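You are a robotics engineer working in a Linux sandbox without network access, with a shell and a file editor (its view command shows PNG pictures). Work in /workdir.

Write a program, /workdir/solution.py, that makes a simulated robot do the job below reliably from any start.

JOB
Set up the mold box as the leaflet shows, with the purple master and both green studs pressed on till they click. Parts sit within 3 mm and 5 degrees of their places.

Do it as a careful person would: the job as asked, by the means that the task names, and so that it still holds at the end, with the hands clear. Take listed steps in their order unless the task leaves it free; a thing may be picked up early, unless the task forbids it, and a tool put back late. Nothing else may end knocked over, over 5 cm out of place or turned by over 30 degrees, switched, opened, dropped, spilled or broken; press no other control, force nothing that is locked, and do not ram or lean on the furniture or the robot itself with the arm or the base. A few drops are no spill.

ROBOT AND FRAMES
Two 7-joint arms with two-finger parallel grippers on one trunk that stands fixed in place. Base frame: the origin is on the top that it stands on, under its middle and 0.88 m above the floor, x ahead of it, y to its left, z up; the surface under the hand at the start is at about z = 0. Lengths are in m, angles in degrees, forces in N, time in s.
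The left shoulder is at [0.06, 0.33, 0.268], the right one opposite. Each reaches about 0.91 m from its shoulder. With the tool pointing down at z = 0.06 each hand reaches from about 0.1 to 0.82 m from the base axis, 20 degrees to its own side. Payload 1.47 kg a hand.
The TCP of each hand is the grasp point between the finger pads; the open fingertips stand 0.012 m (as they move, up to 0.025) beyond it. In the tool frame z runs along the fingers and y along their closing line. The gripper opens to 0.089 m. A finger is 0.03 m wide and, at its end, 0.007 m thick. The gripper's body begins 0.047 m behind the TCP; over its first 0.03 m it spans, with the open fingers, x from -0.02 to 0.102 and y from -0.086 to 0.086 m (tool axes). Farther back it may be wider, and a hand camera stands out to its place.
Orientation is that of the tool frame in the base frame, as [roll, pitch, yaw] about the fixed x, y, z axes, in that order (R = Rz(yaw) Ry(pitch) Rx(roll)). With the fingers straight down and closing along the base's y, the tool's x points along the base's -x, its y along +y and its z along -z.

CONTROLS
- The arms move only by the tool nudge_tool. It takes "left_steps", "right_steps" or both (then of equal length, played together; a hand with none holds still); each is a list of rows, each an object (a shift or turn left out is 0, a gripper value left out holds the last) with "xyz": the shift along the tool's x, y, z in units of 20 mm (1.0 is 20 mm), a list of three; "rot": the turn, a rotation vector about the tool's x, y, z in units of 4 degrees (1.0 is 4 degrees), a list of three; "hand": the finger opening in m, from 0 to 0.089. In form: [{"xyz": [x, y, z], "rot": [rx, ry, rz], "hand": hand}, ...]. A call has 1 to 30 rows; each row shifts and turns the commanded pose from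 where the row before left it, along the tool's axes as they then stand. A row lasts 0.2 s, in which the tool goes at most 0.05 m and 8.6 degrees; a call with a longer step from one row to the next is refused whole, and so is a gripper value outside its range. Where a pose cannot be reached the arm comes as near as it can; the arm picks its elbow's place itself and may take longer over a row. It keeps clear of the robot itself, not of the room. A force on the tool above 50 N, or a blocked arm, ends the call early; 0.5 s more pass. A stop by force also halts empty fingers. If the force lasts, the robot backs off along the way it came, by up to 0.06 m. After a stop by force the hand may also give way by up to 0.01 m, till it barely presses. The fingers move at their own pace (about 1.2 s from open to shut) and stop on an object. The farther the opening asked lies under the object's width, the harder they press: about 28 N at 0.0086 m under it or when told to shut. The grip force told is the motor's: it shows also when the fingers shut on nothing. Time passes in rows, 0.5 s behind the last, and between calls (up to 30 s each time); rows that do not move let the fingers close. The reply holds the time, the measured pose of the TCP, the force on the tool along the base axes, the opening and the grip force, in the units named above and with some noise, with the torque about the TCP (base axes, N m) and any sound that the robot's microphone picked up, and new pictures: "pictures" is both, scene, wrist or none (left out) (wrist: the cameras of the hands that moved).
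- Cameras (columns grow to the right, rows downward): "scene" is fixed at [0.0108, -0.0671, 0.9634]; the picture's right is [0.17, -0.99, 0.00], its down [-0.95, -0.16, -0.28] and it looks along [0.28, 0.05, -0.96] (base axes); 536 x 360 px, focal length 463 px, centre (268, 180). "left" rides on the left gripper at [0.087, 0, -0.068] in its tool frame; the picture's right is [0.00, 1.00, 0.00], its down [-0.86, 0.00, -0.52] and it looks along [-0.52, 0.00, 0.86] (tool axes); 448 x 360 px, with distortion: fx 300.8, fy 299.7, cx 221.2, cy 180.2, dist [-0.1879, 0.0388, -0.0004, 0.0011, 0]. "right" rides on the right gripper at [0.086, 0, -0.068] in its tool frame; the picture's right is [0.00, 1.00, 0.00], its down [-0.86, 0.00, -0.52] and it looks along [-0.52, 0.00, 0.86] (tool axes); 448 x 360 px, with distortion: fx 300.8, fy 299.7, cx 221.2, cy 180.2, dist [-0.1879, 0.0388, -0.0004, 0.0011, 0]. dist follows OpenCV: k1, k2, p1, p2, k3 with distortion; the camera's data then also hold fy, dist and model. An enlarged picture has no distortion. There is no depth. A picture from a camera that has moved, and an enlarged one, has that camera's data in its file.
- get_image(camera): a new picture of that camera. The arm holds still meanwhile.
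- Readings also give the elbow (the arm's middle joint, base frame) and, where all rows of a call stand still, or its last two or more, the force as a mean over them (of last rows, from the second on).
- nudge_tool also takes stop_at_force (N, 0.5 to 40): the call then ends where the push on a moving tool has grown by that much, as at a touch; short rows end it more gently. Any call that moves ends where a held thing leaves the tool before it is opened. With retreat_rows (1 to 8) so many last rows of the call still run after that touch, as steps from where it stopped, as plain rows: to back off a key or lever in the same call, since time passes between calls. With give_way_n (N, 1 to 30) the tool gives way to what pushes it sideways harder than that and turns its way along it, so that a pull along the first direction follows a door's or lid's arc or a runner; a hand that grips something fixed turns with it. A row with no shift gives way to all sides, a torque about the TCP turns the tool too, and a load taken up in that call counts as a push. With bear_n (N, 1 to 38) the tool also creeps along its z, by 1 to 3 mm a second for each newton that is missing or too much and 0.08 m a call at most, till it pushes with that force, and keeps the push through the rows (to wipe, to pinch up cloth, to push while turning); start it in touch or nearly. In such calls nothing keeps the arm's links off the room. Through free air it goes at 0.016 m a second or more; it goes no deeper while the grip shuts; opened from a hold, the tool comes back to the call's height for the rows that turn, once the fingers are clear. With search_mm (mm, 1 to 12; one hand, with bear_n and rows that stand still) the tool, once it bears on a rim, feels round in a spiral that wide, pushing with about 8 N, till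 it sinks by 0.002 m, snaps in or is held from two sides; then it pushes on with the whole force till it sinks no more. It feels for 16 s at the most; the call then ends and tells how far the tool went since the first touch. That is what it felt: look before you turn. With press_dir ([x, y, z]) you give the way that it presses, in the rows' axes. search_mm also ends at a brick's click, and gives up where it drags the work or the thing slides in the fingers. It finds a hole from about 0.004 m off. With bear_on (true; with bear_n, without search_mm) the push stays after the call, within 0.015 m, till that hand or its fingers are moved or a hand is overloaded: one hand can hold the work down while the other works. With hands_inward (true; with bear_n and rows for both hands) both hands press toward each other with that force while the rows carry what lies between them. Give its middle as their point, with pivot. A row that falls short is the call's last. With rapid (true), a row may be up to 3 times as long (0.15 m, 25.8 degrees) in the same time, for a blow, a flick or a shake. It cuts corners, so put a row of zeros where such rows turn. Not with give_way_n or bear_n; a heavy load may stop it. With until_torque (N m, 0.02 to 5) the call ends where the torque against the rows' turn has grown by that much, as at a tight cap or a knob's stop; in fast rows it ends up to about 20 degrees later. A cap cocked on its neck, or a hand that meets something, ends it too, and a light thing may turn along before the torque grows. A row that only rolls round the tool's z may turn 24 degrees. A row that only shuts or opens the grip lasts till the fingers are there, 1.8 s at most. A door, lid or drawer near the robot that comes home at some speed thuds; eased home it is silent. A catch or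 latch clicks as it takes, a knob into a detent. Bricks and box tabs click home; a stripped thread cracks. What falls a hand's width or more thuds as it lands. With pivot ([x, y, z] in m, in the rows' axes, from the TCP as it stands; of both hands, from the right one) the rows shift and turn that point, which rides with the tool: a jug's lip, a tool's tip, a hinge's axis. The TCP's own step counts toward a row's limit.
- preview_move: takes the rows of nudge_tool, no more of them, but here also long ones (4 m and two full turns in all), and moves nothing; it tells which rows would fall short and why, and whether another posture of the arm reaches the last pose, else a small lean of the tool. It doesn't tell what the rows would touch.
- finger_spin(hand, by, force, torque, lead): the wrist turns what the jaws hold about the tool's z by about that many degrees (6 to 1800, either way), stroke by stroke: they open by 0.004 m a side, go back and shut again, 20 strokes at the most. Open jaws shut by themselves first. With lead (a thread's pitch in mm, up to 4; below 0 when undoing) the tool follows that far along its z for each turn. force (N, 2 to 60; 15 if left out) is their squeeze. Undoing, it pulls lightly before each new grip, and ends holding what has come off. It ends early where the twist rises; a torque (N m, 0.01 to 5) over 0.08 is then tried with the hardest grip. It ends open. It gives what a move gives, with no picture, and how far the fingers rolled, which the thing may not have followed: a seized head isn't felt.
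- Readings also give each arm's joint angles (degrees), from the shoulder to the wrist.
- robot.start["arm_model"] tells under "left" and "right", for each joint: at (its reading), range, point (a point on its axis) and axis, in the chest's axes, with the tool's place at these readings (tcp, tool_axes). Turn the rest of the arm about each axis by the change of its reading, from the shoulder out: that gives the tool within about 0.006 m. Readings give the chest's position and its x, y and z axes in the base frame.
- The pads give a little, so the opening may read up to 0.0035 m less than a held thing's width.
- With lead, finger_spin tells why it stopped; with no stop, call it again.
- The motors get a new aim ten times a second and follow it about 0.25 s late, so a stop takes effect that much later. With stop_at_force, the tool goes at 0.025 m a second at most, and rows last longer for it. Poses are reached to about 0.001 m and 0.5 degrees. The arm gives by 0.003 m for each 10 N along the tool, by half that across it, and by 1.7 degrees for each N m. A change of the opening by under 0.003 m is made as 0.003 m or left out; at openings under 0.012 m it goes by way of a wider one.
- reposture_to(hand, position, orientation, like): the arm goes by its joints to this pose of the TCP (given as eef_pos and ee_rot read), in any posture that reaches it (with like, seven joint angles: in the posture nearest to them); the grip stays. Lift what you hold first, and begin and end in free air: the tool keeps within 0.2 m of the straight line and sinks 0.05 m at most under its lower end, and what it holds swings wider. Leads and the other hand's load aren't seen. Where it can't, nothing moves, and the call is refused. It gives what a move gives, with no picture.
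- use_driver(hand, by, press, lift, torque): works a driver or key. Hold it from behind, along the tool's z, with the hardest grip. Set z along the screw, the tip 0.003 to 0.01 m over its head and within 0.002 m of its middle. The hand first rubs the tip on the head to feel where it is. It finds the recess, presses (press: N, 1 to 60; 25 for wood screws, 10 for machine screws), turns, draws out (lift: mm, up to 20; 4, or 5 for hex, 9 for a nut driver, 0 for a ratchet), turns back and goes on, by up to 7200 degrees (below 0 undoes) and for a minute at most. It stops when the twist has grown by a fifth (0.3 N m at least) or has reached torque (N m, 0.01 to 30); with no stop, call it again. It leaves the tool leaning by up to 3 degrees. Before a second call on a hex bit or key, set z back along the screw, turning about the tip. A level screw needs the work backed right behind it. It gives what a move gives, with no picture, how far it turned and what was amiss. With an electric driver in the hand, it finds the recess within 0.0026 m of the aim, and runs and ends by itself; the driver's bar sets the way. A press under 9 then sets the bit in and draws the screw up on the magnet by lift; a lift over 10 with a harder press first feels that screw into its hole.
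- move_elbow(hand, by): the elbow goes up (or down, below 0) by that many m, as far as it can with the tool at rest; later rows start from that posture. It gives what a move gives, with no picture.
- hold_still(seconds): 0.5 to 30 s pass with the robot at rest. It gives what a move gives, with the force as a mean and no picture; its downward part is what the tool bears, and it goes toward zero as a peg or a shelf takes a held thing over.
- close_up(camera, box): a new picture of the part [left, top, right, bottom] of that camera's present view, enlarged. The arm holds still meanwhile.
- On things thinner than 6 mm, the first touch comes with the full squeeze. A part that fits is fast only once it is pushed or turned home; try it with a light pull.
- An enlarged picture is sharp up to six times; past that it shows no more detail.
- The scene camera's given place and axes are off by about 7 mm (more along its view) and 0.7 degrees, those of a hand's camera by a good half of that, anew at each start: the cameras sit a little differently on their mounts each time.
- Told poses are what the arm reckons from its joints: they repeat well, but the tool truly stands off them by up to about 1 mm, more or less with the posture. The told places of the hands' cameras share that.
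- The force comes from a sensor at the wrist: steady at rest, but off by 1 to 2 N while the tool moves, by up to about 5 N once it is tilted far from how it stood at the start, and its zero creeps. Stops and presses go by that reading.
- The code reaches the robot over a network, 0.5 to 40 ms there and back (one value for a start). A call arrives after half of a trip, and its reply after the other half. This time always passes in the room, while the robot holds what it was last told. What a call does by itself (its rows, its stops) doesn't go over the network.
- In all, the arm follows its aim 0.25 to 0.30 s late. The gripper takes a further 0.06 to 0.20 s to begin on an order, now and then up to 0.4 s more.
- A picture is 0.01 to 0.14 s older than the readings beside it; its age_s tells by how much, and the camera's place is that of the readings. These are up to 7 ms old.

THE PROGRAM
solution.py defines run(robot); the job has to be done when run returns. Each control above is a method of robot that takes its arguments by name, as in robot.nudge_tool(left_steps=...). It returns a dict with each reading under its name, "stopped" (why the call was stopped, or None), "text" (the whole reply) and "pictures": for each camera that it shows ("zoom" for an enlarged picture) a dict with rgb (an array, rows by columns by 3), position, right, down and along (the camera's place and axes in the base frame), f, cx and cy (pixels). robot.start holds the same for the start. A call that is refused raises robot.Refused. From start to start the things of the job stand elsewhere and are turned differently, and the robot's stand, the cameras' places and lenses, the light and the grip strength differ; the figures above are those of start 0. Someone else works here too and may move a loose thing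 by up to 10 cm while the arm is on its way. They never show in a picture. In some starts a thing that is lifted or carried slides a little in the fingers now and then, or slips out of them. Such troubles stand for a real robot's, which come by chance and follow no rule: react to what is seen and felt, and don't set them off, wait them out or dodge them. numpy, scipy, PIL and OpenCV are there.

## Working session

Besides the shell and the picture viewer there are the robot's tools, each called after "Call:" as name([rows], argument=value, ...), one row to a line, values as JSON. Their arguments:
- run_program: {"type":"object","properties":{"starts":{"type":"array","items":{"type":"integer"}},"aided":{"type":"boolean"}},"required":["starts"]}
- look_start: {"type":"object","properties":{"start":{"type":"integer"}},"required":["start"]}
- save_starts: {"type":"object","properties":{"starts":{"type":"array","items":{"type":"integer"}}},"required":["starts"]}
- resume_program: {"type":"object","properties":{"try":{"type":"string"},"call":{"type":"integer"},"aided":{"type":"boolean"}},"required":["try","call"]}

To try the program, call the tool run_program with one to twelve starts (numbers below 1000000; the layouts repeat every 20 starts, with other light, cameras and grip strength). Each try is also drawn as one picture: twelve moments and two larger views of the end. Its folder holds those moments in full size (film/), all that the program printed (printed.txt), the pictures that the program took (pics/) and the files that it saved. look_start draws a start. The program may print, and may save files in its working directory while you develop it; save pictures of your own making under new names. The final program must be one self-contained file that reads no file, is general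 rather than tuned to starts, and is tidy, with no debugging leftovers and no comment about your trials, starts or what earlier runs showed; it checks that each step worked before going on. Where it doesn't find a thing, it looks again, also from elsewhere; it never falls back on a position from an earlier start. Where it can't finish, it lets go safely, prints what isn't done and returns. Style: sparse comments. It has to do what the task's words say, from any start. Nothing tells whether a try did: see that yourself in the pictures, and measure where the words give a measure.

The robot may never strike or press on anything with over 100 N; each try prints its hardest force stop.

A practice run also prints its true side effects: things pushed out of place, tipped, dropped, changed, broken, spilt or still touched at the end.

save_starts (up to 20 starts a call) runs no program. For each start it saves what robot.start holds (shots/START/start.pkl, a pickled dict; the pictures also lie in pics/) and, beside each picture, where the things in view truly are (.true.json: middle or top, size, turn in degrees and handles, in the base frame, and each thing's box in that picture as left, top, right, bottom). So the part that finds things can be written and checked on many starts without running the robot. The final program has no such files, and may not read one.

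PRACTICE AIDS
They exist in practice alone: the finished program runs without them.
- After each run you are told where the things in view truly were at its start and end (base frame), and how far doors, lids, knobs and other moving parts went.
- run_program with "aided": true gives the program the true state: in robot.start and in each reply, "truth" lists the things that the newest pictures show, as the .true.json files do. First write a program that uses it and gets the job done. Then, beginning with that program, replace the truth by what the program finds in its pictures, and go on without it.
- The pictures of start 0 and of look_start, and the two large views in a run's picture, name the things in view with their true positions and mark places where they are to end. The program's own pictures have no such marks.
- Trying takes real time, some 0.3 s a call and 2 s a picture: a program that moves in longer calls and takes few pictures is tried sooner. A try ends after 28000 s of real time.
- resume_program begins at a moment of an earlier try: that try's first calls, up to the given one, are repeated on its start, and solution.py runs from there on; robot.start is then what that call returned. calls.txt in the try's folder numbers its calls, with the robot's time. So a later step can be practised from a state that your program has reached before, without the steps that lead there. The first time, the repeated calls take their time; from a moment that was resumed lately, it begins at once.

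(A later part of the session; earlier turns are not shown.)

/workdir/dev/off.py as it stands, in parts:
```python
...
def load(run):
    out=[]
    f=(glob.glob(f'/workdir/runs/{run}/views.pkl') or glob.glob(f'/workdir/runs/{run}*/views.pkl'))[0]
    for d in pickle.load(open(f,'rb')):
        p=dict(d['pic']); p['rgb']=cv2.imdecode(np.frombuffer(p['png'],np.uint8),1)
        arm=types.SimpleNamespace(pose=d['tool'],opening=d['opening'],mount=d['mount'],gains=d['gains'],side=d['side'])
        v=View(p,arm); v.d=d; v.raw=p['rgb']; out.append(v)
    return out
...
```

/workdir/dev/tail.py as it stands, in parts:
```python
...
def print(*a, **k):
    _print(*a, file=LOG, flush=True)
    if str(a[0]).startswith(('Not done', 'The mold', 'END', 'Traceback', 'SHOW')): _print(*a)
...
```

View /workdir/runs/036_start124/film.png

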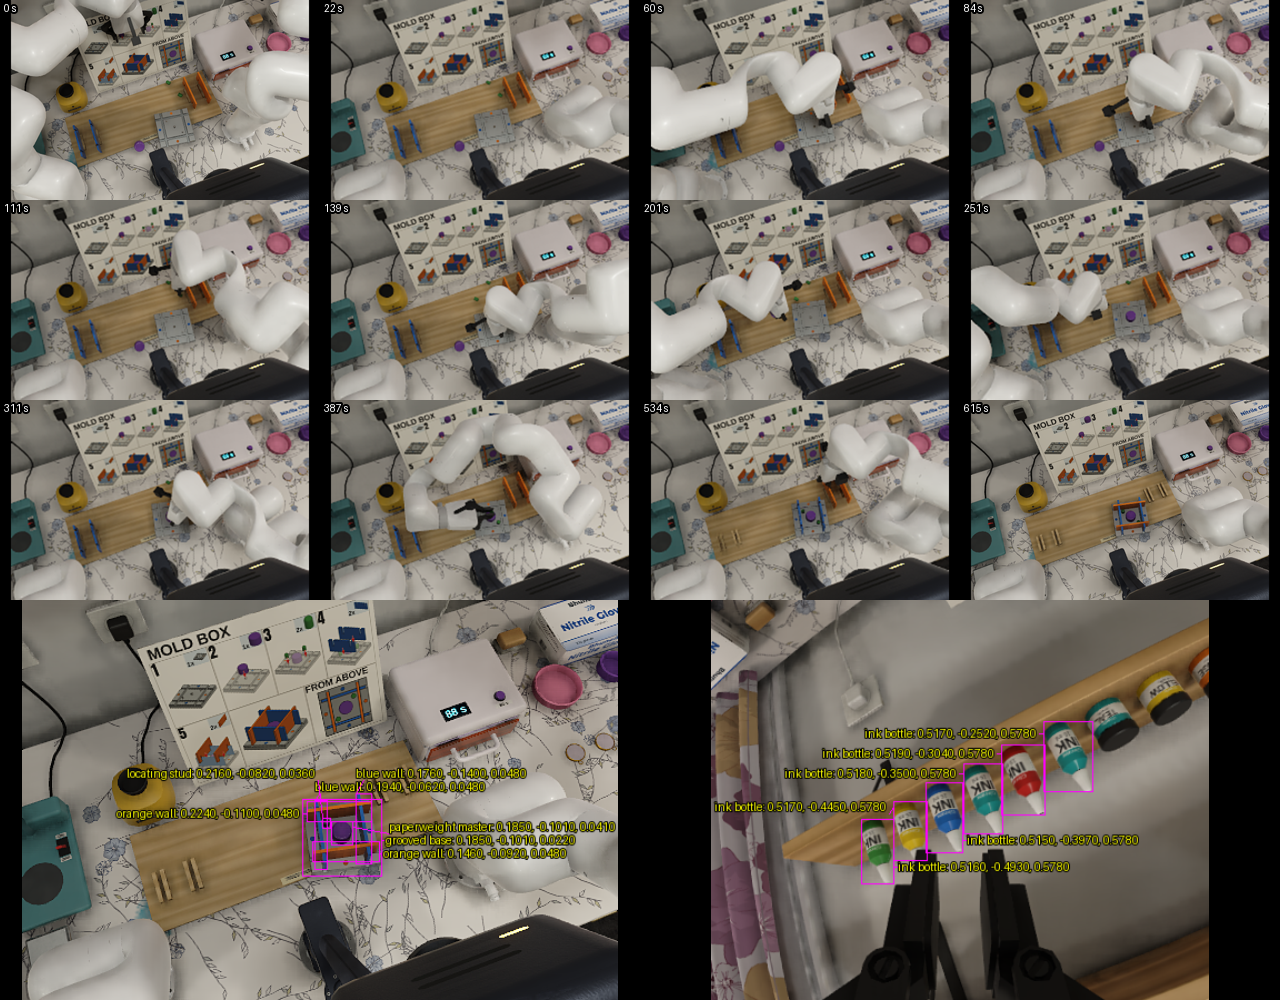

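```bash
cd /workdir/dev; head -14 ../runs/036_start124/moves.txt | cut -c1-260; grep -n "#30[23] " ../runs/036_start124/log.txt | cut -c1-600; grep -c . ../runs/036_start124/printed.txt; cat ../runs/036_start124/printed.txt | tail -5; echo; grep -l "leant" ../runs/*/log.txt; grep -h "leant" ../runs/*/log.txt | cut -c1-160 | head -40
```

```text
1 reposture_to right [0.3436, -0.4038, 0.2452] [176.2, -15.3, -136.8] [-33.3, -27.4, 22.4, 137.1, -0.7, 80.1, 123.3] [0.0, -0.5, -0.8] 0.0888 [-34.0, -27.0, 23.0, 137.0, -1.0, 80.0, 123.0] None
2 reposture_to right [0.2738, -0.3457, 0.1766] [162.0, -26.4, -88.5] [-8.8, -31.3, 24.1, 153.5, -10.0, 78.5, 106.4] [0.0, -1.6, -1.9] 0.0888 [-9.0, -31.0, 24.0, 153.0, -10.0, 79.0, 107.0] None
3 reposture_to right [0.3025, -0.197, 0.2597] [171.3, -21.1, -45.1] [19.2, -37.3, 21.8, 143.9, -9.2, 77.4, 85.4] [0.3, -1.9, -0.9] 0.0888 [20.0, -37.0, 21.0, 144.0, -10.0, 77.0, 86.0] None
4 reposture_to right [0.2174, -0.0596, 0.3627] [-179.8, -23.9, 0.2] [47.2, -43.5, 19.4, 134.5, -8.0, 76.0, 63.8] [0.0, -0.7, 0.6] 0.0888 [49.0, -43.0, 18.0, 134.0, -9.0, 76.0, 65.0] None
6 reposture_to left [0.4594, -0.0418, 0.2418] [179.8, 0.6, -179.9] [34.2, 14.0, 10.2, 97.4, -3.3, 68.6, -134.6] [0.0, -0.1, 0.0] 0.0888 [40.0, -10.0, -3.0, 104.0, -4.0, 79.0, -139.0] stopped (left hand): the force on the tool passed its limit 
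7 reposture_to left [0.4527, -0.0256, 0.2469] [178.0, 0.6, -178.3] [33.8, 11.7, 10.0, 99.3, -4.0, 70.2, -133.2] [-0.3, -0.5, -0.4] 0.0888 [32.0, -4.0, 5.0, 102.0, -7.0, 76.0, -127.0] stopped (left hand): the arm was blocked; the commanded pose
8 reposture_to left [0.4176, 0.0176, 0.382] [-173.2, 2.6, -172.0] [30.3, -5.8, 8.9, 99.7, 3.7, 79.3, -133.5] [0.2, -0.2, 0.0] 0.0888 [31.0, -6.0, 8.0, 100.0, 4.0, 79.0, -133.0] None
9 reposture_to left [0.3461, 0.067, 0.4927] [-162.8, 3.7, -168.5] [29.7, -23.6, 5.1, 100.9, 11.3, 87.6, -133.4] [0.4, -0.2, 0.1] 0.0888 [29.0, -24.0, 6.0, 101.0, 12.0, 88.0, -134.0] None
10 reposture_to left [0.2904, 0.3296, 0.697] [-157.1, 33.7, -143.1] [1.4, -40.1, -0.3, 80.4, -0.7, 99.7, -149.3] [0.3, -0.1, 0.5] 0.0888 [0.0, -40.0, 0.0, 80.0, 0.0, 100.0, -150.0] None
11 reposture_to right [0.2182, -0.0601, 0.3624] [-179.8, -23.9, 0.0] [45.6, -43.9, 20.3, 134.6, -7.1, 75.8, 63.0] [0.4, -0.7, 0.6] 0.0888 [47.0, -43.0, 20.0, 134.0, -8.0, 76.0, 64.0] None
13 reposture_to right [0.2344, -0.198, 0.2612] [-179.9, -24.0, -90.2] [38.9, -37.4, 11.4, 143.2, -9.3, 91.4, 138.3] [0.2, -2.0, -0.9] 0.0888 [40.0, -37.0, 11.0, 143.0, -10.0, 92.0, 139.0] None
15 reposture_to right [0.3036, -0.1981, 0.402] [172.9, -8.5, -10.3] [24.8, -38.3, 8.3, 122.1, -5.8, 94.2, 41.6] [0.1, -1.2, -0.3] 0.0888 [26.0, -38.0, 8.0, 122.0, -6.0, 94.0, 42.0] None
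16 reposture_to right [0.3308, -0.2551, 0.5553] [159.9, -8.0, 70.7] [13.6, -39.0, 3.5, 101.0, -3.4, 97.2, -53.7] [0.2, -0.6, 0.3] 0.0888 [13.0, -39.0, 4.0, 101.0, -3.0, 97.0, -54.0] None
17 reposture_to right [0.2892, -0.3305, 0.6986] [157.4, 33.8, 143.2] [1.1, -39.9, -0.2, 79.8, -0.7, 100.2, -149.7] [0.2, -0.8, 0.4] 0.0888 [0.0, -40.0, 0.0, 80.0, 0.0, 100.0, -150.0] None
309:      #302 nudge_tool ['the left forearm leant on something, up to 108 N', 'hardest press of base, trunk or arm so far: 95 N', 'stopped in row 1 (left hand): the arm was blocked (forearm on something outside); the commanded pose is now the measured one']
311:      #303 nudge_tool ['hardest press of base, trunk or arm so far: 95 N']
2
The mold box is set up.
END calls 430 views 78 cpu 28

../runs/020_start18/log.txt
../runs/036_start124/log.txt
      #168 nudge_tool ['the right wrist leant on something, up to 13 N', 'stopped in row 15 (right hand): the arm was blocked; the commanded pose is now the mea
      #194 nudge_tool ['the right wrist leant on something, up to 7 N']
      #6 reposture_to ['the left wrist leant on something, up to 11 N', 'stopped (left hand): the force on the tool passed its limit at 50 N (the readings are f
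      #7 reposture_to ['the left wrist leant on something, up to 75 N', 'hardest press of base, trunk or arm so far: 48 N', 'stopped (left hand): the arm was bl
      #8 reposture_to ['the left wrist leant on something, up to 6 N', 'hardest press of base, trunk or arm so far: 48 N']
      #302 nudge_tool ['the left forearm leant on something, up to 108 N', 'hardest press of base, trunk or arm so far: 95 N', 'stopped in row 1 (left hand): th
```

```bash
cd /workdir/dev; cat rj.py vw.py ed.py; python3 - <<'E'
import pickle,numpy as np
s=pickle.load(open('/workdir/runs/036_start124/start.pkl','rb'))
for k in s:
    if k not in('pictures','text'): print(k,s[k] if k!='arm_model' else s[k]['left'])
E
```

```text
from off import *
import main
def job_at(run, view):
    """A Job with the knowledge that a run had at one of its pictures."""
    st=pickle.load(open(f'/workdir/runs/{run}/start.pkl','rb'))
    j=main.Job(types.SimpleNamespace(start=st))
    d=load(run)[view].d
    states=pickle.load(open(f'/workdir/runs/{run}/states.pkl','rb'))
    s=pickle.loads(states[min(states)])
    j.board,j.base,j.cleats,j.surveyed=d['board'],d['base'],s['cleats'],True; j.zones=room_solids(j.board)
    for k,T,seat in d['parts']:
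        p=Part(k,T); p.seat=seat; j.parts.append(p)
    return j,d
from off import *
run,kind=sys.argv[1:3]; vs=load(run); lo,hi=int(sys.argv[3]),int(sys.argv[4])
ids=[i for i,v in enumerate(vs) if lo<=v.d['call']<=hi][:int(sys.argv[5]) if len(sys.argv)>5 else 8]
sheet([draw(vs[i],(kind,),[(k,T) for k,T,s in vs[i].d['parts'] if k==kind]) for i in ids],4,'../v/a.png',['%d %s'%(vs[i].d['call'],vs[i].d['tag'][-2]) for i in ids],scale=0.8)
G,A,V,B,J=['/workdir/dev/src/'+x for x in ('1_geometry.py','2_arm.py','3_vision.py','4_bench.py','5_job.py')]
def sub(f,a,b):
    s=open(f).read(); assert s.count(a)==1,(f,a,s.count(a)); open(f,'w').write(s.replace(a,b))
def between(f,a,b,new):
    s=open(f).read(); i=s.index(a); j=s.index(b,i+1) if b else len(s); open(f,'w').write(s[:i]+new+s[j:])
stopped None
clock 0.0
left_eef_pos [0.4601, -0.0505, 0.2295]
left_ee_rot [-180.0, 0.0, 180.0]
left_force [0.0, 0.0, 0.0]
left_moment [0.0, 0.0, 0.0]
left_grip_width 0.0888
left_gripper_force 0.0
left_joint angles [34.6, 15.9, 10.2, 96.8, -3.0, 67.6, -134.4]
left_elbow [0.1619, 0.2481, 0.5361]
right_eef_pos [0.3717, -0.5217, 0.3346]
right_ee_rot [180.0, 0.0, 180.0]
right_force [0.0, 0.0, 0.0]
right_moment [0.0, 0.0, 0.0]
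right_grip_width 0.0888
right_gripper_force 0.1
right_joint angles [-58.9, -23.9, 21.8, 120.9, 8.8, 81.5, 139.9]
right_elbow [0.0379, -0.256, 0.5561]
chest position [0.0001, 0.0, 0.2681]
chest axes [[1.0, -0.0004, 0.0], [0.0004, 1.0, 0.0], [0.0, 0.0, 1.0]]
arm_model {'at': [34.58, 15.93, 10.25, 96.8, -3.03, 67.56, -134.42], 'range': [[-175.0, 175.0], [-116.0, 118.0], [-175.0, 175.0], [-3.0, 181.0], [-175.0, 175.0], [-95.0, 178.0], [-175.0, 175.0]], 'point': [[0.06, 0.33, 0.0], [0.06, 0.33, 0.0], [0.1262, 0.2844, 0.2818], [0.1618, 0.2485, 0.2676], [0.4069, 0.0041, 0.2083], [0.4069, 0.0041, 0.2083], [0.46, -0.0502, 0.1113]], 'axis': [[0.0, 0.0, -1.0], [0.5676, 0.8233, 0.0], [-0.226, 0.1558, -0.9616], [0.6994, 0.7131, -0.0488], [-0.6466, 0.6603, 0.382], [0.7145, 0.6996, 0.0001], [0.0001, -0.0003, 1.0]], 'slides': [False, False, False, False, False, False, False], 'tcp': [0.46, -0.0502, -0.0385], 'tool_axes': [[-1.0, 0.0004, 0.0001], [0.0004, 1.0, 0.0003], [-0.0001, 0.0003, -1.0]]}
```

```bash
cd /workdir/dev; cat > t22.py <<'E'
import glob,re,ast,numpy as np
rows=[]
for f in sorted(glob.glob('/workdir/runs/0[23]*/moves.txt')):
    last={}
    for l in open(f):
        m=re.match(r'(\d+) (\w+) (\w+) (\[.*?\]) (\[.*?\]) (\[.*?\])',l)
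        if not m: continue
        n,name,h=m.group(1,2,3); p,r,q=(np.array(ast.literal_eval(x)) for x in m.group(4,5,6))
        if name=='nudge_tool' and h in last:
            p0,q0=last[h]
            rows.append((f.split('/')[3],int(n),h,np.linalg.norm(p-p0),q0,q,p))
        last[h]=(p,q)
print(len(rows))
big=[r for r in rows if abs(r[5][0]-r[4][0])>8+r[3]*150 and abs(r[5][2]-r[4][2])>8+r[3]*150]
print(len(big))
for r in big: print(r[0],r[1],r[2],'%.3f'%r[3],r[4].round().astype(int),r[5].round().astype(int),r[6].round(2))
j4=np.array([r[5][3] for r in rows]); print(np.histogram(j4,[0,140,150,160,165,168,170,172,174,176,178,182]))
E
python3 t22.py | cut -c1-200 | tail -70
```

```text
8491
9
023_start33 155 right 0.038 [ -3 -83  63 166  62  90 -88] [ 25 -43  46 173  40  48 -66] [ 0.18 -0.13  0.08]
024_start40 163 left 0.039 [  13  -54   43  170   39   62 -162] [  38  -36   18  175   16   40 -142] [0.21 0.15 0.08]
024_start53 155 right 0.039 [ -3 -84  63 166  62  91 -88] [ 27 -43  44 173  39  48 -65] [ 0.17 -0.13  0.08]
031_start104 191 right 0.047 [ 13 -70  57 168  54  76  -9] [ 36 -39  41 174  37  43   9] [ 0.15 -0.12  0.07]
032_start113 156 right 0.038 [ -2 -84  63 166  62  90 -88] [ 28 -42  43 173  39  48 -64] [ 0.17 -0.13  0.08]
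036_start116 170 left 0.047 [ 12 -70  57 168  54  77 -19] [ 36 -39  39 175  36  43   0] [0.16 0.13 0.07]
036_start124 87 right 0.080 [-38 -23  94 153  45  34 -29] [-17 -34  66 150  40  53 -27] [ 0.28 -0.07  0.12]
036_start124 212 right 0.048 [ 13 -68  57 168  54  76  -9] [ 37 -38  40 174  36  42   9] [ 0.15 -0.12  0.07]
036_start124 302 left 0.004 [  12  -55   39  174   37   60 -164] [  46  -47   -6  176   -5   51 -134] [0.22 0.19 0.11]
(array([3067, 1605, 1780,  913,  451,  228,  147,   78,  111,   95,   16]), array([  0, 140, 150, 160, 165, 168, 170, 172, 174, 176, 178, 182]))
```

```bash
cd /workdir/dev; python3 - <<'E'
import pickle,glob,re
seen={}
for f in sorted(glob.glob('/workdir/runs/03*/start.pkl'))+sorted(glob.glob('/workdir/shots/*/start.pkl')):
    s=pickle.load(open(f,'rb')); n=int(re.findall(r'(\d+)/start.pkl',f)[0])
    if 'left_eef_pos' in s and s['clock']==0: seen[n]=(s['left_eef_pos'],s['right_eef_pos'])
for n in sorted(seen,key=lambda n:(n%20,n)): print(n%20,n,*seen[n])
E
```

```text
0 0 [0.4377, 0.1498, 0.2741] [0.3966, -0.2381, 0.3293]
0 20 [0.4422, 0.135, 0.2747] [0.3994, -0.2335, 0.2706]
0 100 [0.3814, 0.0903, 0.3174] [0.434, -0.2737, 0.2585]
1 1 [0.3731, 0.274, 0.3532] [0.3786, -0.0998, 0.3237]
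1 21 [0.3828, 0.2599, 0.346] [0.386, -0.0671, 0.3172]
1 101 [0.3959, 0.2407, 0.3063] [0.4606, -0.0413, 0.3504]
2 2 [0.4626, -0.0205, 0.3467] [0.372, -0.5218, 0.317]
2 22 [0.4618, -0.0237, 0.3597] [0.3695, -0.4733, 0.3544]
2 42 [0.4626, -0.0059, 0.2875] [0.3952, -0.5046, 0.3016]
2 102 [0.39, -0.0363, 0.3173] [0.3788, -0.5341, 0.3561]
3 3 [0.3344, 0.2035, 0.3515] [0.3659, -0.139, 0.3316]
3 23 [0.4283, 0.1751, 0.2709] [0.3797, -0.0955, 0.2986]
3 43 [0.4148, 0.2043, 0.2967] [0.4453, -0.1251, 0.2548]
3 103 [0.3522, 0.1714, 0.3359] [0.431, -0.1693, 0.263]
4 4 [0.3918, -0.0024, 0.2758] [0.375, -0.5193, 0.3402]
4 24 [0.3899, -0.0379, 0.3327] [0.4063, -0.4963, 0.2589]
4 44 [0.3915, -0.005, 0.333] [0.4458, -0.4603, 0.281]
4 104 [0.3866, -0.0626, 0.3398] [0.3406, -0.516, 0.3011]
4 124 [0.4601, -0.0505, 0.2295] [0.3717, -0.5217, 0.3346]
5 5 [0.4182, 0.1979, 0.3045] [0.3668, -0.139, 0.3494]
5 25 [0.4177, 0.1991, 0.2678] [0.4189, -0.1955, 0.2815]
5 105 [0.3637, 0.1453, 0.3099] [0.4126, -0.2099, 0.2707]
5 125 [0.4521, 0.2175, 0.2984] [0.4164, -0.2022, 0.3051]
6 6 [0.3777, 0.1023, 0.3505] [0.3834, -0.2594, 0.322]
6 26 [0.4379, 0.1491, 0.2776] [0.3383, -0.1962, 0.359]
6 106 [0.3848, 0.0725, 0.3353] [0.4124, -0.2103, 0.3128]
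6 126 [0.4428, 0.1344, 0.2829] [0.4119, -0.2782, 0.33]
7 7 [0.4548, 0.0855, 0.276] [0.3374, -0.199, 0.3427]
7 27 [0.3824, 0.0848, 0.3451] [0.3832, -0.2592, 0.3477]
7 47 [0.3837, 0.0803, 0.296] [0.4396, -0.322, 0.2579]
7 107 [0.3813, 0.0888, 0.3508] [0.3333, -0.2055, 0.3566]
8 8 [0.3801, 0.0955, 0.306] [0.4168, -0.2012, 0.3107]
8 28 [0.3866, 0.0614, 0.3393] [0.3842, -0.2577, 0.3081]
8 108 [0.3839, 0.0772, 0.2834] [0.3806, -0.2626, 0.336]
9 9 [0.437, 0.1533, 0.2772] [0.3747, -0.2721, 0.3596]
9 29 [0.3701, 0.1279, 0.3138] [0.4146, -0.2055, 0.2545]
9 109 [0.3758, 0.1095, 0.307] [0.3538, -0.1681, 0.3584]
10 10 [0.4434, 0.1331, 0.2828] [0.3594, -0.2916, 0.359]
10 30 [0.4599, 0.0517, 0.2508] [0.3987, -0.2345, 0.2988]
10 50 [0.3838, 0.0791, 0.2903] [0.3965, -0.2384, 0.3115]
10 110 [0.3858, 0.0664, 0.3137] [0.3881, -0.2519, 0.3224]
11 11 [0.4365, 0.1544, 0.2716] [0.4086, -0.2163, 0.283]
11 31 [0.374, 0.1137, 0.3218] [0.3588, -0.1571, 0.3463]
11 111 [0.4297, 0.1705, 0.2588] [0.4051, -0.2235, 0.2905]
12 12 [0.4624, -0.0091, 0.2532] [0.4346, -0.3303, 0.2538]
12 32 [0.4617, 0.0251, 0.3225] [0.4338, -0.3298, 0.3229]
12 112 [0.4627, 0.0096, 0.2573] [0.4339, -0.3297, 0.2572]
13 13 [0.4565, 0.2964, 0.2585] [0.3814, -0.0887, 0.3588]
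13 33 [0.3999, 0.2334, 0.3076] [0.3732, -0.1183, 0.3163]
13 113 [0.4163, 0.2022, 0.3185] [0.4383, -0.1472, 0.2639]
14 14 [0.3294, 0.2117, 0.3573] [0.3629, -0.1464, 0.3272]
14 34 [0.4117, 0.2121, 0.3042] [0.4504, -0.1054, 0.2742]
14 114 [0.3882, 0.2517, 0.309] [0.4348, -0.1594, 0.2596]
15 15 [0.4609, 0.0404, 0.2295] [0.4251, -0.4712, 0.2598]
15 35 [0.4629, -0.0044, 0.3489] [0.4474, -0.3549, 0.3071]
15 115 [0.4624, 0.0243, 0.3327] [0.3748, -0.3805, 0.2938]
16 16 [0.3991, 0.234, 0.3321] [0.3843, -0.0743, 0.3082]
16 36 [0.4013, 0.2308, 0.3263] [0.3803, -0.0933, 0.344]
16 116 [0.4052, 0.2236, 0.3311] [0.3846, -0.075, 0.3185]
17 17 [0.39, 0.249, 0.3107] [0.3831, -0.083, 0.2898]
17 37 [0.3849, 0.2576, 0.3506] [0.3843, -0.0746, 0.3285]
17 117 [0.414, 0.207, 0.3119] [0.3802, -0.094, 0.3206]
18 18 [0.378, 0.1026, 0.3471] [0.4182, -0.1978, 0.3176]
18 38 [0.3843, 0.0756, 0.355] [0.4124, -0.2093, 0.3205]
18 118 [0.3809, 0.091, 0.3197] [0.4116, -0.2804, 0.3601]
19 19 [0.3565, 0.1624, 0.3582] [0.3505, -0.1746, 0.325]
19 39 [0.36, 0.1523, 0.3204] [0.3489, -0.1774, 0.3576]
19 119 [0.373, 0.1192, 0.3187] [0.3655, -0.1398, 0.3543]
```

```bash
cd /workdir/dev; awk '$1>=176 && $1<=273' ../runs/036_start116/moves.txt | cut -c1-210 | awk '$1<=232' ; python3 vw.py 036_start116 stud 185 262 16
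```

```text
177 reposture_to left [0.2424, 0.2567, 0.1425] [-179.5, -1.1, -19.2] [21.9, -59.9, 0.6, 174.6, 0.0, 64.3, 3.0] [-0.1, 0.3, 0.0] 0.0224 [22.0, -60.0, 0.0, 174.0, -1.0, 65.0, 4.0] None
178 reposture_to left [0.2298, 0.3879, 0.1286] [179.7, -0.1, 0.0] [6.3, -70.1, -30.0, 176.6, -29.1, 72.9, 4.5] [-0.1, 0.2, 0.0] 0.0224 [6.0, -70.0, -29.0, 177.0, -29.0, 73.0, 4.0] None
180 reposture_to left [0.2284, 0.2725, 0.1376] [179.0, 7.8, 26.9] [28.9, -59.3, -18.8, 173.1, -10.3, 69.8, 50.7] [0.1, 0.4, -0.1] 0.0224 [30.0, -60.0, -21.0, 173.0, -12.0, 70.0, 52.0] None
181 reposture_to left [0.3737, 0.3705, 0.43] [120.9, -26.2, 93.8] [65.7, -50.6, -14.4, 143.4, 106.3, -75.7, -33.2] [-0.3, -0.3, -0.1] 0.0224 [25.0, -78.0, -11.0, 159.0, -57.0, 52.0, 113.0] None
182 reposture_to left [0.4141, 0.086, 0.5264] [109.7, -53.6, 35.9] [81.9, -42.3, -16.0, 130.1, 102.0, -33.9, -75.0] [0.1, -0.6, 0.0] 0.0224 [84.0, -43.0, -17.0, 131.0, 100.0, -35.0, -73.0] None
183 reposture_to left [0.2221, -0.1271, 0.6539] [-55.5, -78.5, 146.1] [97.9, -34.3, -17.2, 118.3, 94.0, 7.4, -112.5] [-0.3, -0.2, 0.1] 0.0224 [103.0, -35.0, -20.0, 118.0, 93.0, 5.0, -114.0] None
184 reposture_to left [0.205, -0.1256, 0.4893] [-121.8, -33.9, 179.2] [79.7, -28.9, -17.6, 125.4, 52.6, 46.2, -126.4] [0.3, -0.1, 0.5] 0.0224 [80.0, -29.0, -18.0, 125.0, 52.0, 46.0, -126.0] None
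185 reposture_to left [0.239, 0.1029, 0.2608] [-179.7, -24.1, 180.0] [57.2, -22.8, -15.7, 132.8, 10.6, 86.9, -138.5] [0.0, 0.2, 0.3] 0.0224 [58.0, -23.0, -16.0, 133.0, 10.0, 87.0, -138.0] None
187 reposture_to left [0.2714, 0.3009, 0.2061] [167.8, 0.1, -78.1] [34.4, -46.9, -25.4, 154.0, -12.4, 81.2, -56.8] [-0.2, 0.0, 0.1] 0.0224 [36.0, -47.0, -27.0, 154.0, -13.0, 81.0, -56.0] None
188 reposture_to left [0.2348, 0.3896, 0.1281] [179.8, 0.0, 15.1] [12.0, -70.5, -35.6, 175.3, -34.5, 74.3, 24.3] [-0.2, 0.2, 0.1] 0.0224 [14.0, -72.0, -38.0, 175.0, -37.0, 76.0, 26.0] None
190 reposture_to left [0.2346, 0.3909, 0.1282] [179.9, 0.0, -60.1] [7.8, -68.0, -31.4, 175.7, -30.6, 71.8, -54.6] [-0.3, 0.1, 0.0] 0.0224 [7.0, -68.0, -30.0, 176.0, -30.0, 71.0, -55.0] None
192 reposture_to left [0.2352, 0.391, 0.2684] [-179.8, -0.1, -59.9] [15.5, -68.3, -19.9, 153.6, -18.5, 92.9, -53.1] [-0.2, 0.2, 0.2] 0.0224 [16.0, -68.0, -20.0, 153.0, -19.0, 93.0, -53.0] None
193 reposture_to left [0.2836, 0.397, 0.4982] [-160.3, 4.0, -98.8] [9.0, -54.2, -10.5, 116.6, -9.8, 96.7, -101.1] [-0.1, -0.2, 0.4] 0.0224 [8.0, -54.0, -10.0, 117.0, -9.0, 97.0, -101.0] None
194 reposture_to left [0.2901, 0.3298, 0.6979] [-157.4, 34.0, -142.9] [1.0, -40.1, 0.0, 80.2, -0.9, 99.8, -149.4] [0.3, 0.0, 0.2] 0.0224 [0.0, -40.0, 0.0, 80.0, 0.0, 100.0, -150.0] None
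195 reposture_to right [0.3168, -0.0444, 0.4209] [-176.5, 5.4, 153.6] [28.8, -14.7, 18.9, 99.3, -1.4, 96.4, -106.6] [0.3, -0.2, -0.5] 0.0888 [29.0, -15.0, 19.0, 99.0, -2.0, 96.0, -106.0] None
196 reposture_to right [0.3548, 0.1119, 0.3549] [174.7, 7.1, 131.5] [34.3, 9.3, 28.8, 87.0, -13.1, 82.6, -67.7] [-0.1, -0.4, -0.5] 0.0888 [38.0, 9.0, 25.0, 87.0, -12.0, 82.0, -68.0] None
197 reposture_to right [0.3213, 0.2713, 0.2541] [170.3, -4.1, 109.5] [48.8, 31.7, 27.3, 75.2, -20.6, 67.8, -31.2] [-0.5, -0.5, -0.3] 0.0888 [47.0, 32.0, 30.0, 75.0, -22.0, 68.0, -30.0] None
198 reposture_to right [0.2294, 0.3932, 0.1241] [179.9, -15.8, 83.1] [57.2, 55.3, 33.8, 63.2, -31.5, 53.6, 7.2] [-0.4, -0.5, -0.5] 0.0888 [56.0, 56.0, 35.0, 63.0, -33.0, 54.0, 8.0] None
200 nudge_tool right [0.2293, 0.3935, 0.1253] [179.9, -16.0, 83.3] [57.2, 55.3, 33.8, 63.1, -31.4, 53.6, 7.0] [-0.2, -0.3, -0.4] 0.0264 (1, None) None
202 nudge_tool right [0.2285, 0.3928, 0.1153] [179.8, -16.1, 85.2] [56.7, 55.8, 34.1, 64.2, -31.7, 52.1, 5.3] [-0.4, -0.5, -0.3] 0.0264 (1, None) None
203 nudge_tool right [0.2294, 0.3921, 0.0694] [179.8, -16.0, 85.2] [57.0, 59.1, 32.3, 65.7, -33.0, 47.3, 6.1] [-0.2, -0.2, -0.3] 0.0264 (9, 5) None
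204 nudge_tool right [0.2293, 0.3918, 0.0299] [179.8, -16.0, 85.2] [57.8, 62.6, 30.7, 65.7, -34.0, 43.6, 6.7] [-0.4, -0.4, -0.4] 0.0264 (8, 5) None
205 nudge_tool right [0.2294, 0.3917, 0.0299] [179.8, -16.0, 85.2] [57.8, 62.6, 30.6, 65.7, -34.0, 43.6, 6.7] [-0.4, -0.4, -0.2] 0.0136 (1, None) None
206 nudge_tool right [0.2295, 0.3922, 0.1233] [179.8, -16.0, 85.2] [57.1, 54.9, 33.3, 64.1, -30.4, 52.7, 4.7] [-0.2, -0.2, -0.2] 0.0 (8, None) stopped in row 8 (right hand): the held thing left the tool;
207 nudge_tool right [0.2295, 0.3923, 0.1231] [179.8, -16.0, 85.2] [57.1, 54.9, 33.3, 64.1, -30.4, 52.7, 4.7] [-0.2, -0.2, -0.5] 0.0 (1, None) None
208 nudge_tool right [0.2295, 0.3923, 0.1229] [179.8, -16.0, 85.2] [57.1, 54.9, 33.3, 64.1, -30.4, 52.7, 4.7] [-0.3, -0.2, -0.5] 0.05 (1, None) None
209 reposture_to right [0.347, 0.2761, 0.3048] [154.3, -3.9, 97.8] [58.1, 28.3, 18.7, 73.8, -33.2, 67.7, -13.5] [-0.5, -0.3, -0.4] 0.05 [59.0, 28.0, 18.0, 74.0, -33.0, 68.0, -14.0] None
210 reposture_to right [0.302, 0.1504, 0.4505] [177.5, -12.2, 85.6] [20.1, 8.1, 47.4, 76.8, -4.5, 85.3, -18.8] [-0.3, -0.4, -0.5] 0.05 [20.0, 8.0, 47.0, 77.0, -5.0, 85.0, -19.0] None
211 reposture_to right [0.3961, -0.0819, 0.5904] [155.5, 6.2, 116.8] [11.7, -15.9, 22.6, 78.5, -2.8, 92.7, -84.2] [-0.3, -0.3, -0.5] 0.05 [10.0, -16.0, 24.0, 78.0, -2.0, 93.0, -84.0] None
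212 reposture_to right [0.2894, -0.3301, 0.6981] [157.4, 33.8, 143.3] [1.2, -39.9, -0.2, 79.9, -0.7, 100.2, -149.6] [-0.4, -0.4, -0.5] 0.05 [0.0, -40.0, 0.0, 80.0, 0.0, 100.0, -150.0] None
213 reposture_to left [0.3016, 0.3608, 0.5695] [-157.4, -11.0, -55.8] [-1.0, -46.0, -1.2, 102.9, -4.1, 98.3, -57.2] [0.0, 0.1, -0.1] 0.0224 [-2.0, -46.0, -1.0, 103.0, -4.0, 98.0, -58.0] None
214 reposture_to left [0.2788, 0.3864, 0.4328] [178.5, -11.1, 41.6] [-5.4, -52.2, -1.5, 125.5, -6.3, 96.7, 33.7] [0.0, 0.2, 0.3] 0.0224 [-5.0, -52.0, -2.0, 125.0, -7.0, 97.0, 34.0] None
215 reposture_to left [0.2261, 0.3995, 0.2957] [-179.9, -8.9, 135.0] [-6.8, -58.0, -3.1, 147.7, -9.8, 95.6, 126.3] [-0.3, 0.0, -0.1] 0.0224 [-7.0, -58.0, -3.0, 148.0, -10.0, 96.0, 126.0] None
216 reposture_to left [0.2263, 0.3997, 0.2661] [-179.9, -9.0, 135.0] [-7.2, -59.2, -3.3, 153.0, -10.0, 91.5, 126.4] [-0.2, 0.1, 0.0] 0.0224 [-7.0, -59.0, -3.0, 153.0, -10.0, 92.0, 126.0] None
218 reposture_to left [0.2272, 0.3997, 0.4063] [180.0, -8.9, 134.9] [-6.5, -49.9, -2.2, 125.5, -9.3, 109.5, 124.3] [-0.1, 0.1, 0.2] 0.0224 [-7.0, -50.0, -2.0, 126.0, -9.0, 110.0, 124.0] None
219 reposture_to left [0.2759, 0.3034, 0.3641] [-172.4, 7.1, 28.5] [1.0, -40.9, 4.9, 127.6, 0.7, 103.3, 32.5] [0.0, 0.3, -0.3] 0.0224 [1.0, -41.0, 5.0, 128.0, 1.0, 103.0, 33.0] None
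220 reposture_to left [0.2796, 0.198, 0.3138] [164.8, 4.3, -77.6] [10.6, -31.9, 10.9, 129.7, 10.1, 96.9, -58.1] [-0.2, 0.3, 0.0] 0.0224 [9.0, -32.0, 12.0, 130.0, 10.0, 97.0, -59.0] None
221 reposture_to left [0.2389, 0.102, 0.2611] [179.9, -24.0, -179.9] [19.5, -22.6, 17.0, 131.8, 19.6, 90.6, -149.2] [0.1, 0.1, 0.2] 0.0224 [17.0, -23.0, 19.0, 132.0, 20.0, 91.0, -150.0] None
223 reposture_to left [0.3099, 0.1645, 0.2399] [165.9, -5.0, -99.0] [10.8, -24.7, 13.8, 136.7, 13.9, 80.5, -80.8] [-0.2, 0.1, 0.0] 0.0224 [11.0, -25.0, 14.0, 137.0, 14.0, 80.0, -81.0] None
224 reposture_to left [0.3607, 0.2419, 0.2248] [176.1, 4.6, -21.1] [2.8, -26.9, 10.0, 141.7, 8.0, 70.2, -12.6] [-0.3, 0.2, 0.1] 0.0224 [3.0, -27.0, 10.0, 142.0, 8.0, 70.0, -12.0] None
225 reposture_to left [0.3745, 0.2951, 0.1276] [-179.9, 0.2, 29.9] [-3.1, -21.4, 9.7, 155.7, 5.0, 45.7, 32.3] [0.0, 0.1, 0.1] 0.0224 [-3.0, -22.0, 10.0, 156.0, 5.0, 46.0, 33.0] None
228 reposture_to left [0.375, 0.2946, 0.1982] [179.9, -0.1, 29.9] [-3.0, -29.0, 8.7, 148.8, 4.9, 59.8, 32.1] [0.3, 0.0, 0.3] 0.0224 [-3.0, -29.0, 9.0, 149.0, 5.0, 60.0, 32.0] None
229 reposture_to left [0.326, 0.1845, 0.2238] [168.2, 0.1, -74.0] [16.0, -25.2, 6.3, 140.5, 10.2, 74.3, -56.0] [0.1, 0.5, 0.1] 0.0224 [14.0, -25.0, 8.0, 140.0, 11.0, 75.0, -57.0] None
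230 reposture_to left [0.2384, 0.102, 0.2611] [-180.0, -24.1, 179.8] [32.7, -21.6, 5.8, 132.1, 16.5, 89.2, -145.6] [0.0, 0.1, -0.1] 0.0224 [32.0, -22.0, 6.0, 132.0, 17.0, 89.0, -146.0] None
232 reposture_to left [0.3466, 0.2799, 0.1285] [179.8, -0.2, -60.0] [-3.0, -28.1, 13.4, 160.3, 8.9, 47.5, -57.1] [-0.3, 0.3, -0.1] 0.0224 [-4.0, -28.0, 15.0, 160.0, 10.0, 48.0, -58.0] None/workdir/dev/off.py:20: RuntimeWarning: invalid value encountered in cast
  h=cv2.convexHull((v.pixels(carry(T,OUTLINES[k]))*16).astype(np.int32)); cv2.polylines(im,[h],True,(255,0,0),1,cv2.LINE_AA,4)
```

View /workdir/v/a.png

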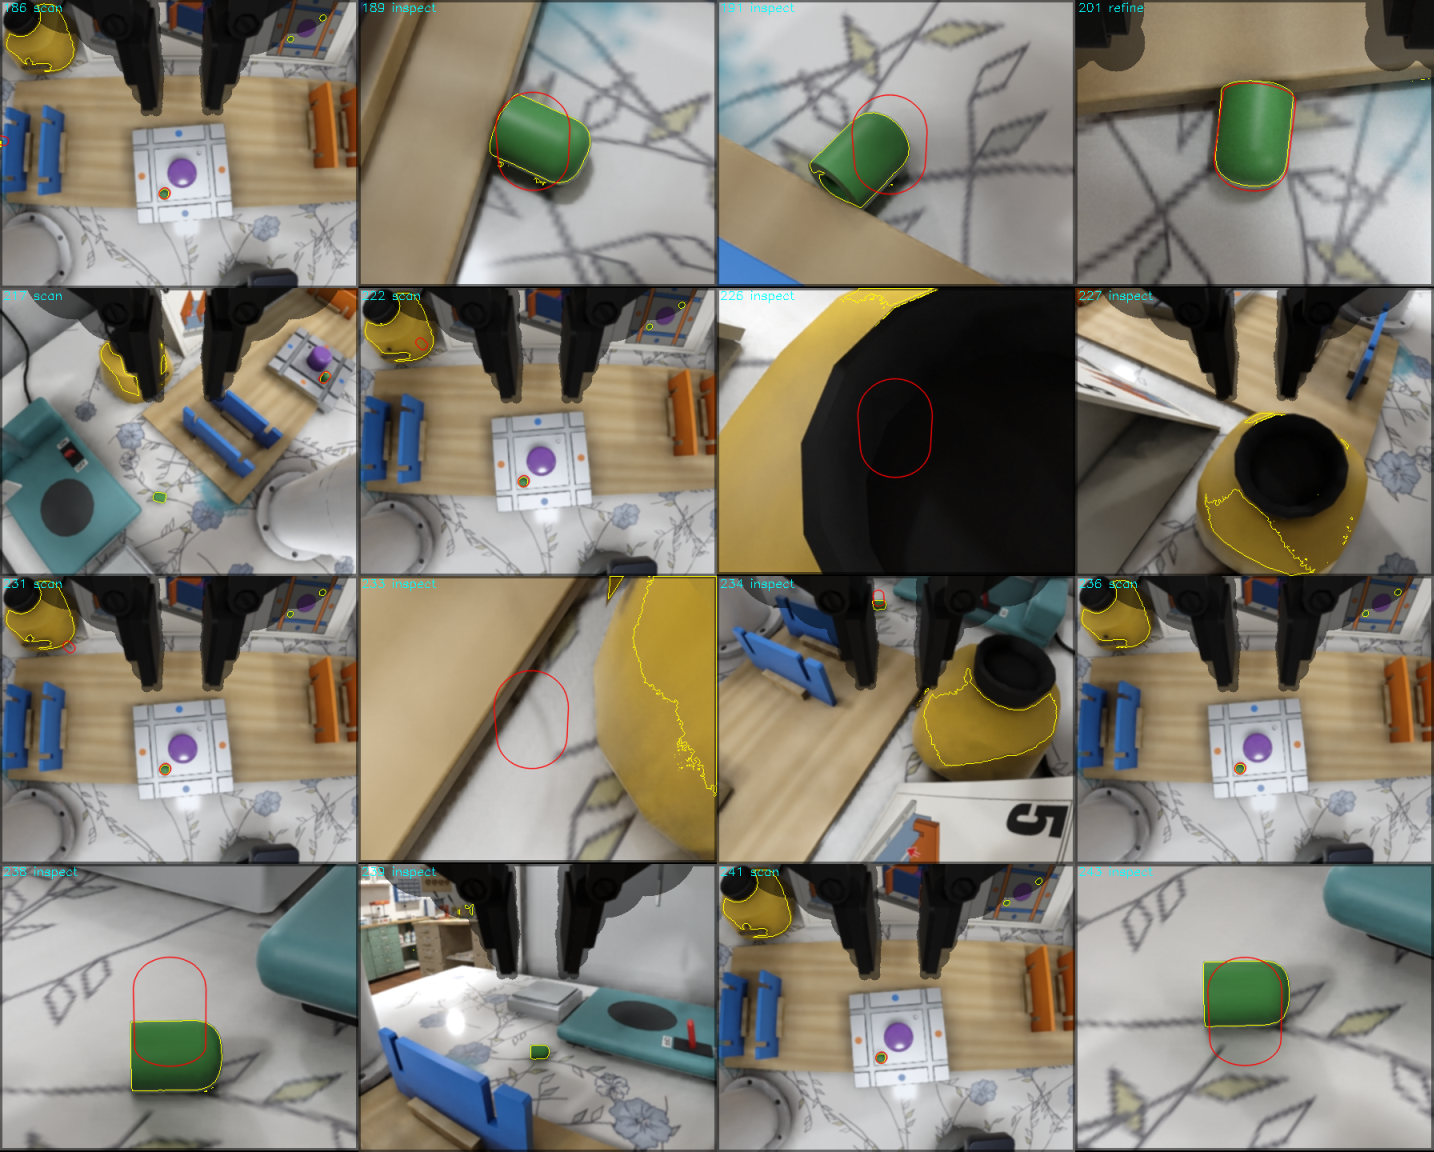

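```bash
cd /workdir/dev; awk '$1>=163 && $1<=222' ../runs/036_start119/moves.txt | grep -v reposture | cut -c1-210; awk '$1>=380 && $1<=390' ../runs/036_start119/moves.txt | cut -c1-210; python3 vw.py 036_start119 stud 163 215 8
```

```text
174 nudge_tool right [0.3391, -0.1039, 0.1251] [-179.9, 0.0, 115.8] [25.4, -12.3, 13.7, 148.1, 4.2, 44.0, -80.0] [0.0, 0.1, -0.4] 0.02 (1, None) None
176 nudge_tool right [0.3384, -0.1041, 0.1146] [-179.9, 0.0, 115.8] [25.3, -11.0, 13.9, 148.9, 3.9, 42.0, -79.8] [0.0, 0.1, -0.6] 0.02 (1, None) None
177 nudge_tool right [0.3383, -0.1042, 0.0752] [-179.9, 0.0, 115.8] [24.9, -4.8, 14.4, 151.0, 2.1, 33.7, -78.4] [0.2, 0.0, -0.5] 0.02 (8, 5) None
178 nudge_tool right [0.3388, -0.104, 0.0354] [-179.9, 0.0, 115.8] [24.5, 2.7, 14.2, 151.9, -1.6, 25.6, -75.6] [0.2, -0.5, -0.3] 0.02 (8, 5) None
179 nudge_tool right [0.3398, -0.1034, 0.0379] [179.9, 0.1, 115.8] [24.6, 2.4, 14.3, 151.7, -1.6, 25.9, -75.6] [0.3, -0.5, 3.9] 0.0 (1, None) None
180 nudge_tool right [0.3398, -0.1034, 0.0381] [-179.9, 0.0, 115.8] [24.5, 2.5, 14.3, 151.6, -1.4, 26.1, -75.8] [0.0, -0.4, -0.2] 0.02 (1, None) None
181 nudge_tool right [0.3386, -0.1039, 0.1152] [-179.9, 0.0, 115.8] [25.2, -11.1, 14.0, 148.9, 4.0, 42.0, -79.8] [0.0, 0.0, -0.5] 0.02 (7, None) None
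197 nudge_tool right [0.3389, -0.1043, 0.1252] [179.8, 0.1, -63.6] [23.1, -12.4, 15.9, 148.1, 5.0, 44.2, 98.7] [-0.3, -0.6, -0.8] 0.02 (1, None) None
199 nudge_tool right [0.3384, -0.105, 0.1148] [179.8, 0.1, -61.9] [23.2, -11.2, 15.9, 149.0, 4.7, 42.0, 97.2] [0.0, -0.7, -0.5] 0.02 (1, None) None
200 nudge_tool right [0.3387, -0.1046, 0.0755] [179.9, 0.1, -61.9] [22.5, -4.9, 16.7, 151.0, 2.7, 33.8, 98.8] [-0.1, -0.3, -0.5] 0.02 (8, 5) None
201 nudge_tool right [0.3386, -0.1045, 0.035] [179.9, 0.1, -61.9] [22.1, 2.8, 16.6, 151.9, -1.7, 25.5, 102.0] [-0.2, -0.5, -0.4] 0.02 (8, 5) None
202 nudge_tool right [0.3398, -0.1037, 0.0377] [-179.9, 0.0, -61.9] [22.1, 2.4, 16.6, 151.8, -1.7, 25.8, 102.1] [0.1, -0.6, 4.8] 0.0 (1, None) None
203 nudge_tool right [0.3397, -0.1039, 0.0378] [-179.9, 0.0, -61.9] [22.1, 2.4, 16.6, 151.8, -1.7, 25.8, 102.1] [0.1, -0.2, -0.6] 0.02 (1, None) None
204 nudge_tool right [0.3382, -0.1046, 0.1154] [-179.8, 0.0, -61.9] [22.9, -11.5, 16.4, 149.2, 4.8, 41.8, 97.3] [0.2, -0.4, -0.4] 0.02 (7, None) None
219 nudge_tool right [0.3391, -0.1037, 0.1255] [-179.8, 0.1, 125.4] [21.3, -12.6, 17.9, 148.0, 5.4, 44.3, -90.5] [0.2, -0.6, -0.4] 0.02 (1, None) None
221 nudge_tool right [0.339, -0.1039, 0.1151] [-179.8, 0.1, 125.3] [21.2, -11.0, 18.0, 148.7, 5.0, 42.2, -90.1] [-0.2, -0.5, -0.4] 0.02 (1, None) None
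222 nudge_tool right [0.3396, -0.1039, 0.0749] [-179.8, 0.1, 125.3] [20.7, -4.5, 18.6, 150.7, 2.5, 33.9, -88.2] [-0.1, -0.7, -0.6] 0.02 (8, 5) None
380 reposture_to right [0.3462, -0.0965, 0.1487] [179.5, -0.8, 93.9] [15.6, -14.6, 23.2, 145.2, 8.2, 47.7, -61.2] [0.7, -0.3, -0.2] 0.0328 [15.0, -14.0, 23.0, 145.0, 8.0, 48.0, -61.0] None
381 reposture_to right [0.3404, -0.0973, 0.1248] [179.9, -0.2, -173.6] [31.4, -11.1, 8.3, 147.2, 2.5, 43.9, -148.7] [0.7, -0.2, 0.1] 0.0328 [31.0, -11.0, 9.0, 147.0, 2.0, 44.0, -149.0] None
383 nudge_tool right [0.3405, -0.0973, 0.1248] [179.9, -0.2, -173.7] [31.3, -11.1, 8.4, 147.2, 2.6, 43.9, -148.7] [0.7, -0.2, 0.0] 0.0328 (1, None) None
385 nudge_tool right [0.3405, -0.0983, 0.1153] [179.9, -0.2, -173.7] [31.2, -9.9, 8.4, 147.9, 2.4, 42.0, -148.6] [0.7, -0.3, -0.1] 0.0328 (1, None) None
386 nudge_tool right [0.3406, -0.0975, 0.0747] [179.9, -0.2, -173.7] [31.0, -3.6, 8.7, 149.9, 1.3, 33.8, -147.7] [0.4, -0.5, -0.2] 0.0328 (8, 5) None
387 nudge_tool right [0.3406, -0.0978, 0.0348] [179.9, -0.2, -173.7] [30.8, 3.7, 8.6, 150.8, -0.9, 25.7, -146.1] [0.8, -0.2, 0.5] 0.0328 (8, 5) None
388 nudge_tool right [0.341, -0.0977, 0.0378] [179.8, 0.1, -173.7] [30.7, 3.0, 8.7, 151.0, -0.8, 25.8, -146.2] [-0.2, 0.3, 4.3] 0.0084 (1, None) stopped in row 1 (right hand): the force on the tool passed 
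389 nudge_tool right [0.3408, -0.0983, 0.0352] [-179.9, -0.2, -173.7] [30.8, 3.6, 8.6, 150.7, -1.2, 25.9, -145.9] [0.7, -0.2, -0.2] 0.034 (1, None) None
390 nudge_tool right [0.3408, -0.0979, 0.1156] [180.0, -0.1, -173.7] [31.0, -9.8, 8.7, 147.8, 2.2, 42.0, -148.4] [0.6, -0.5, 0.5] 0.034 (7, None) None
```

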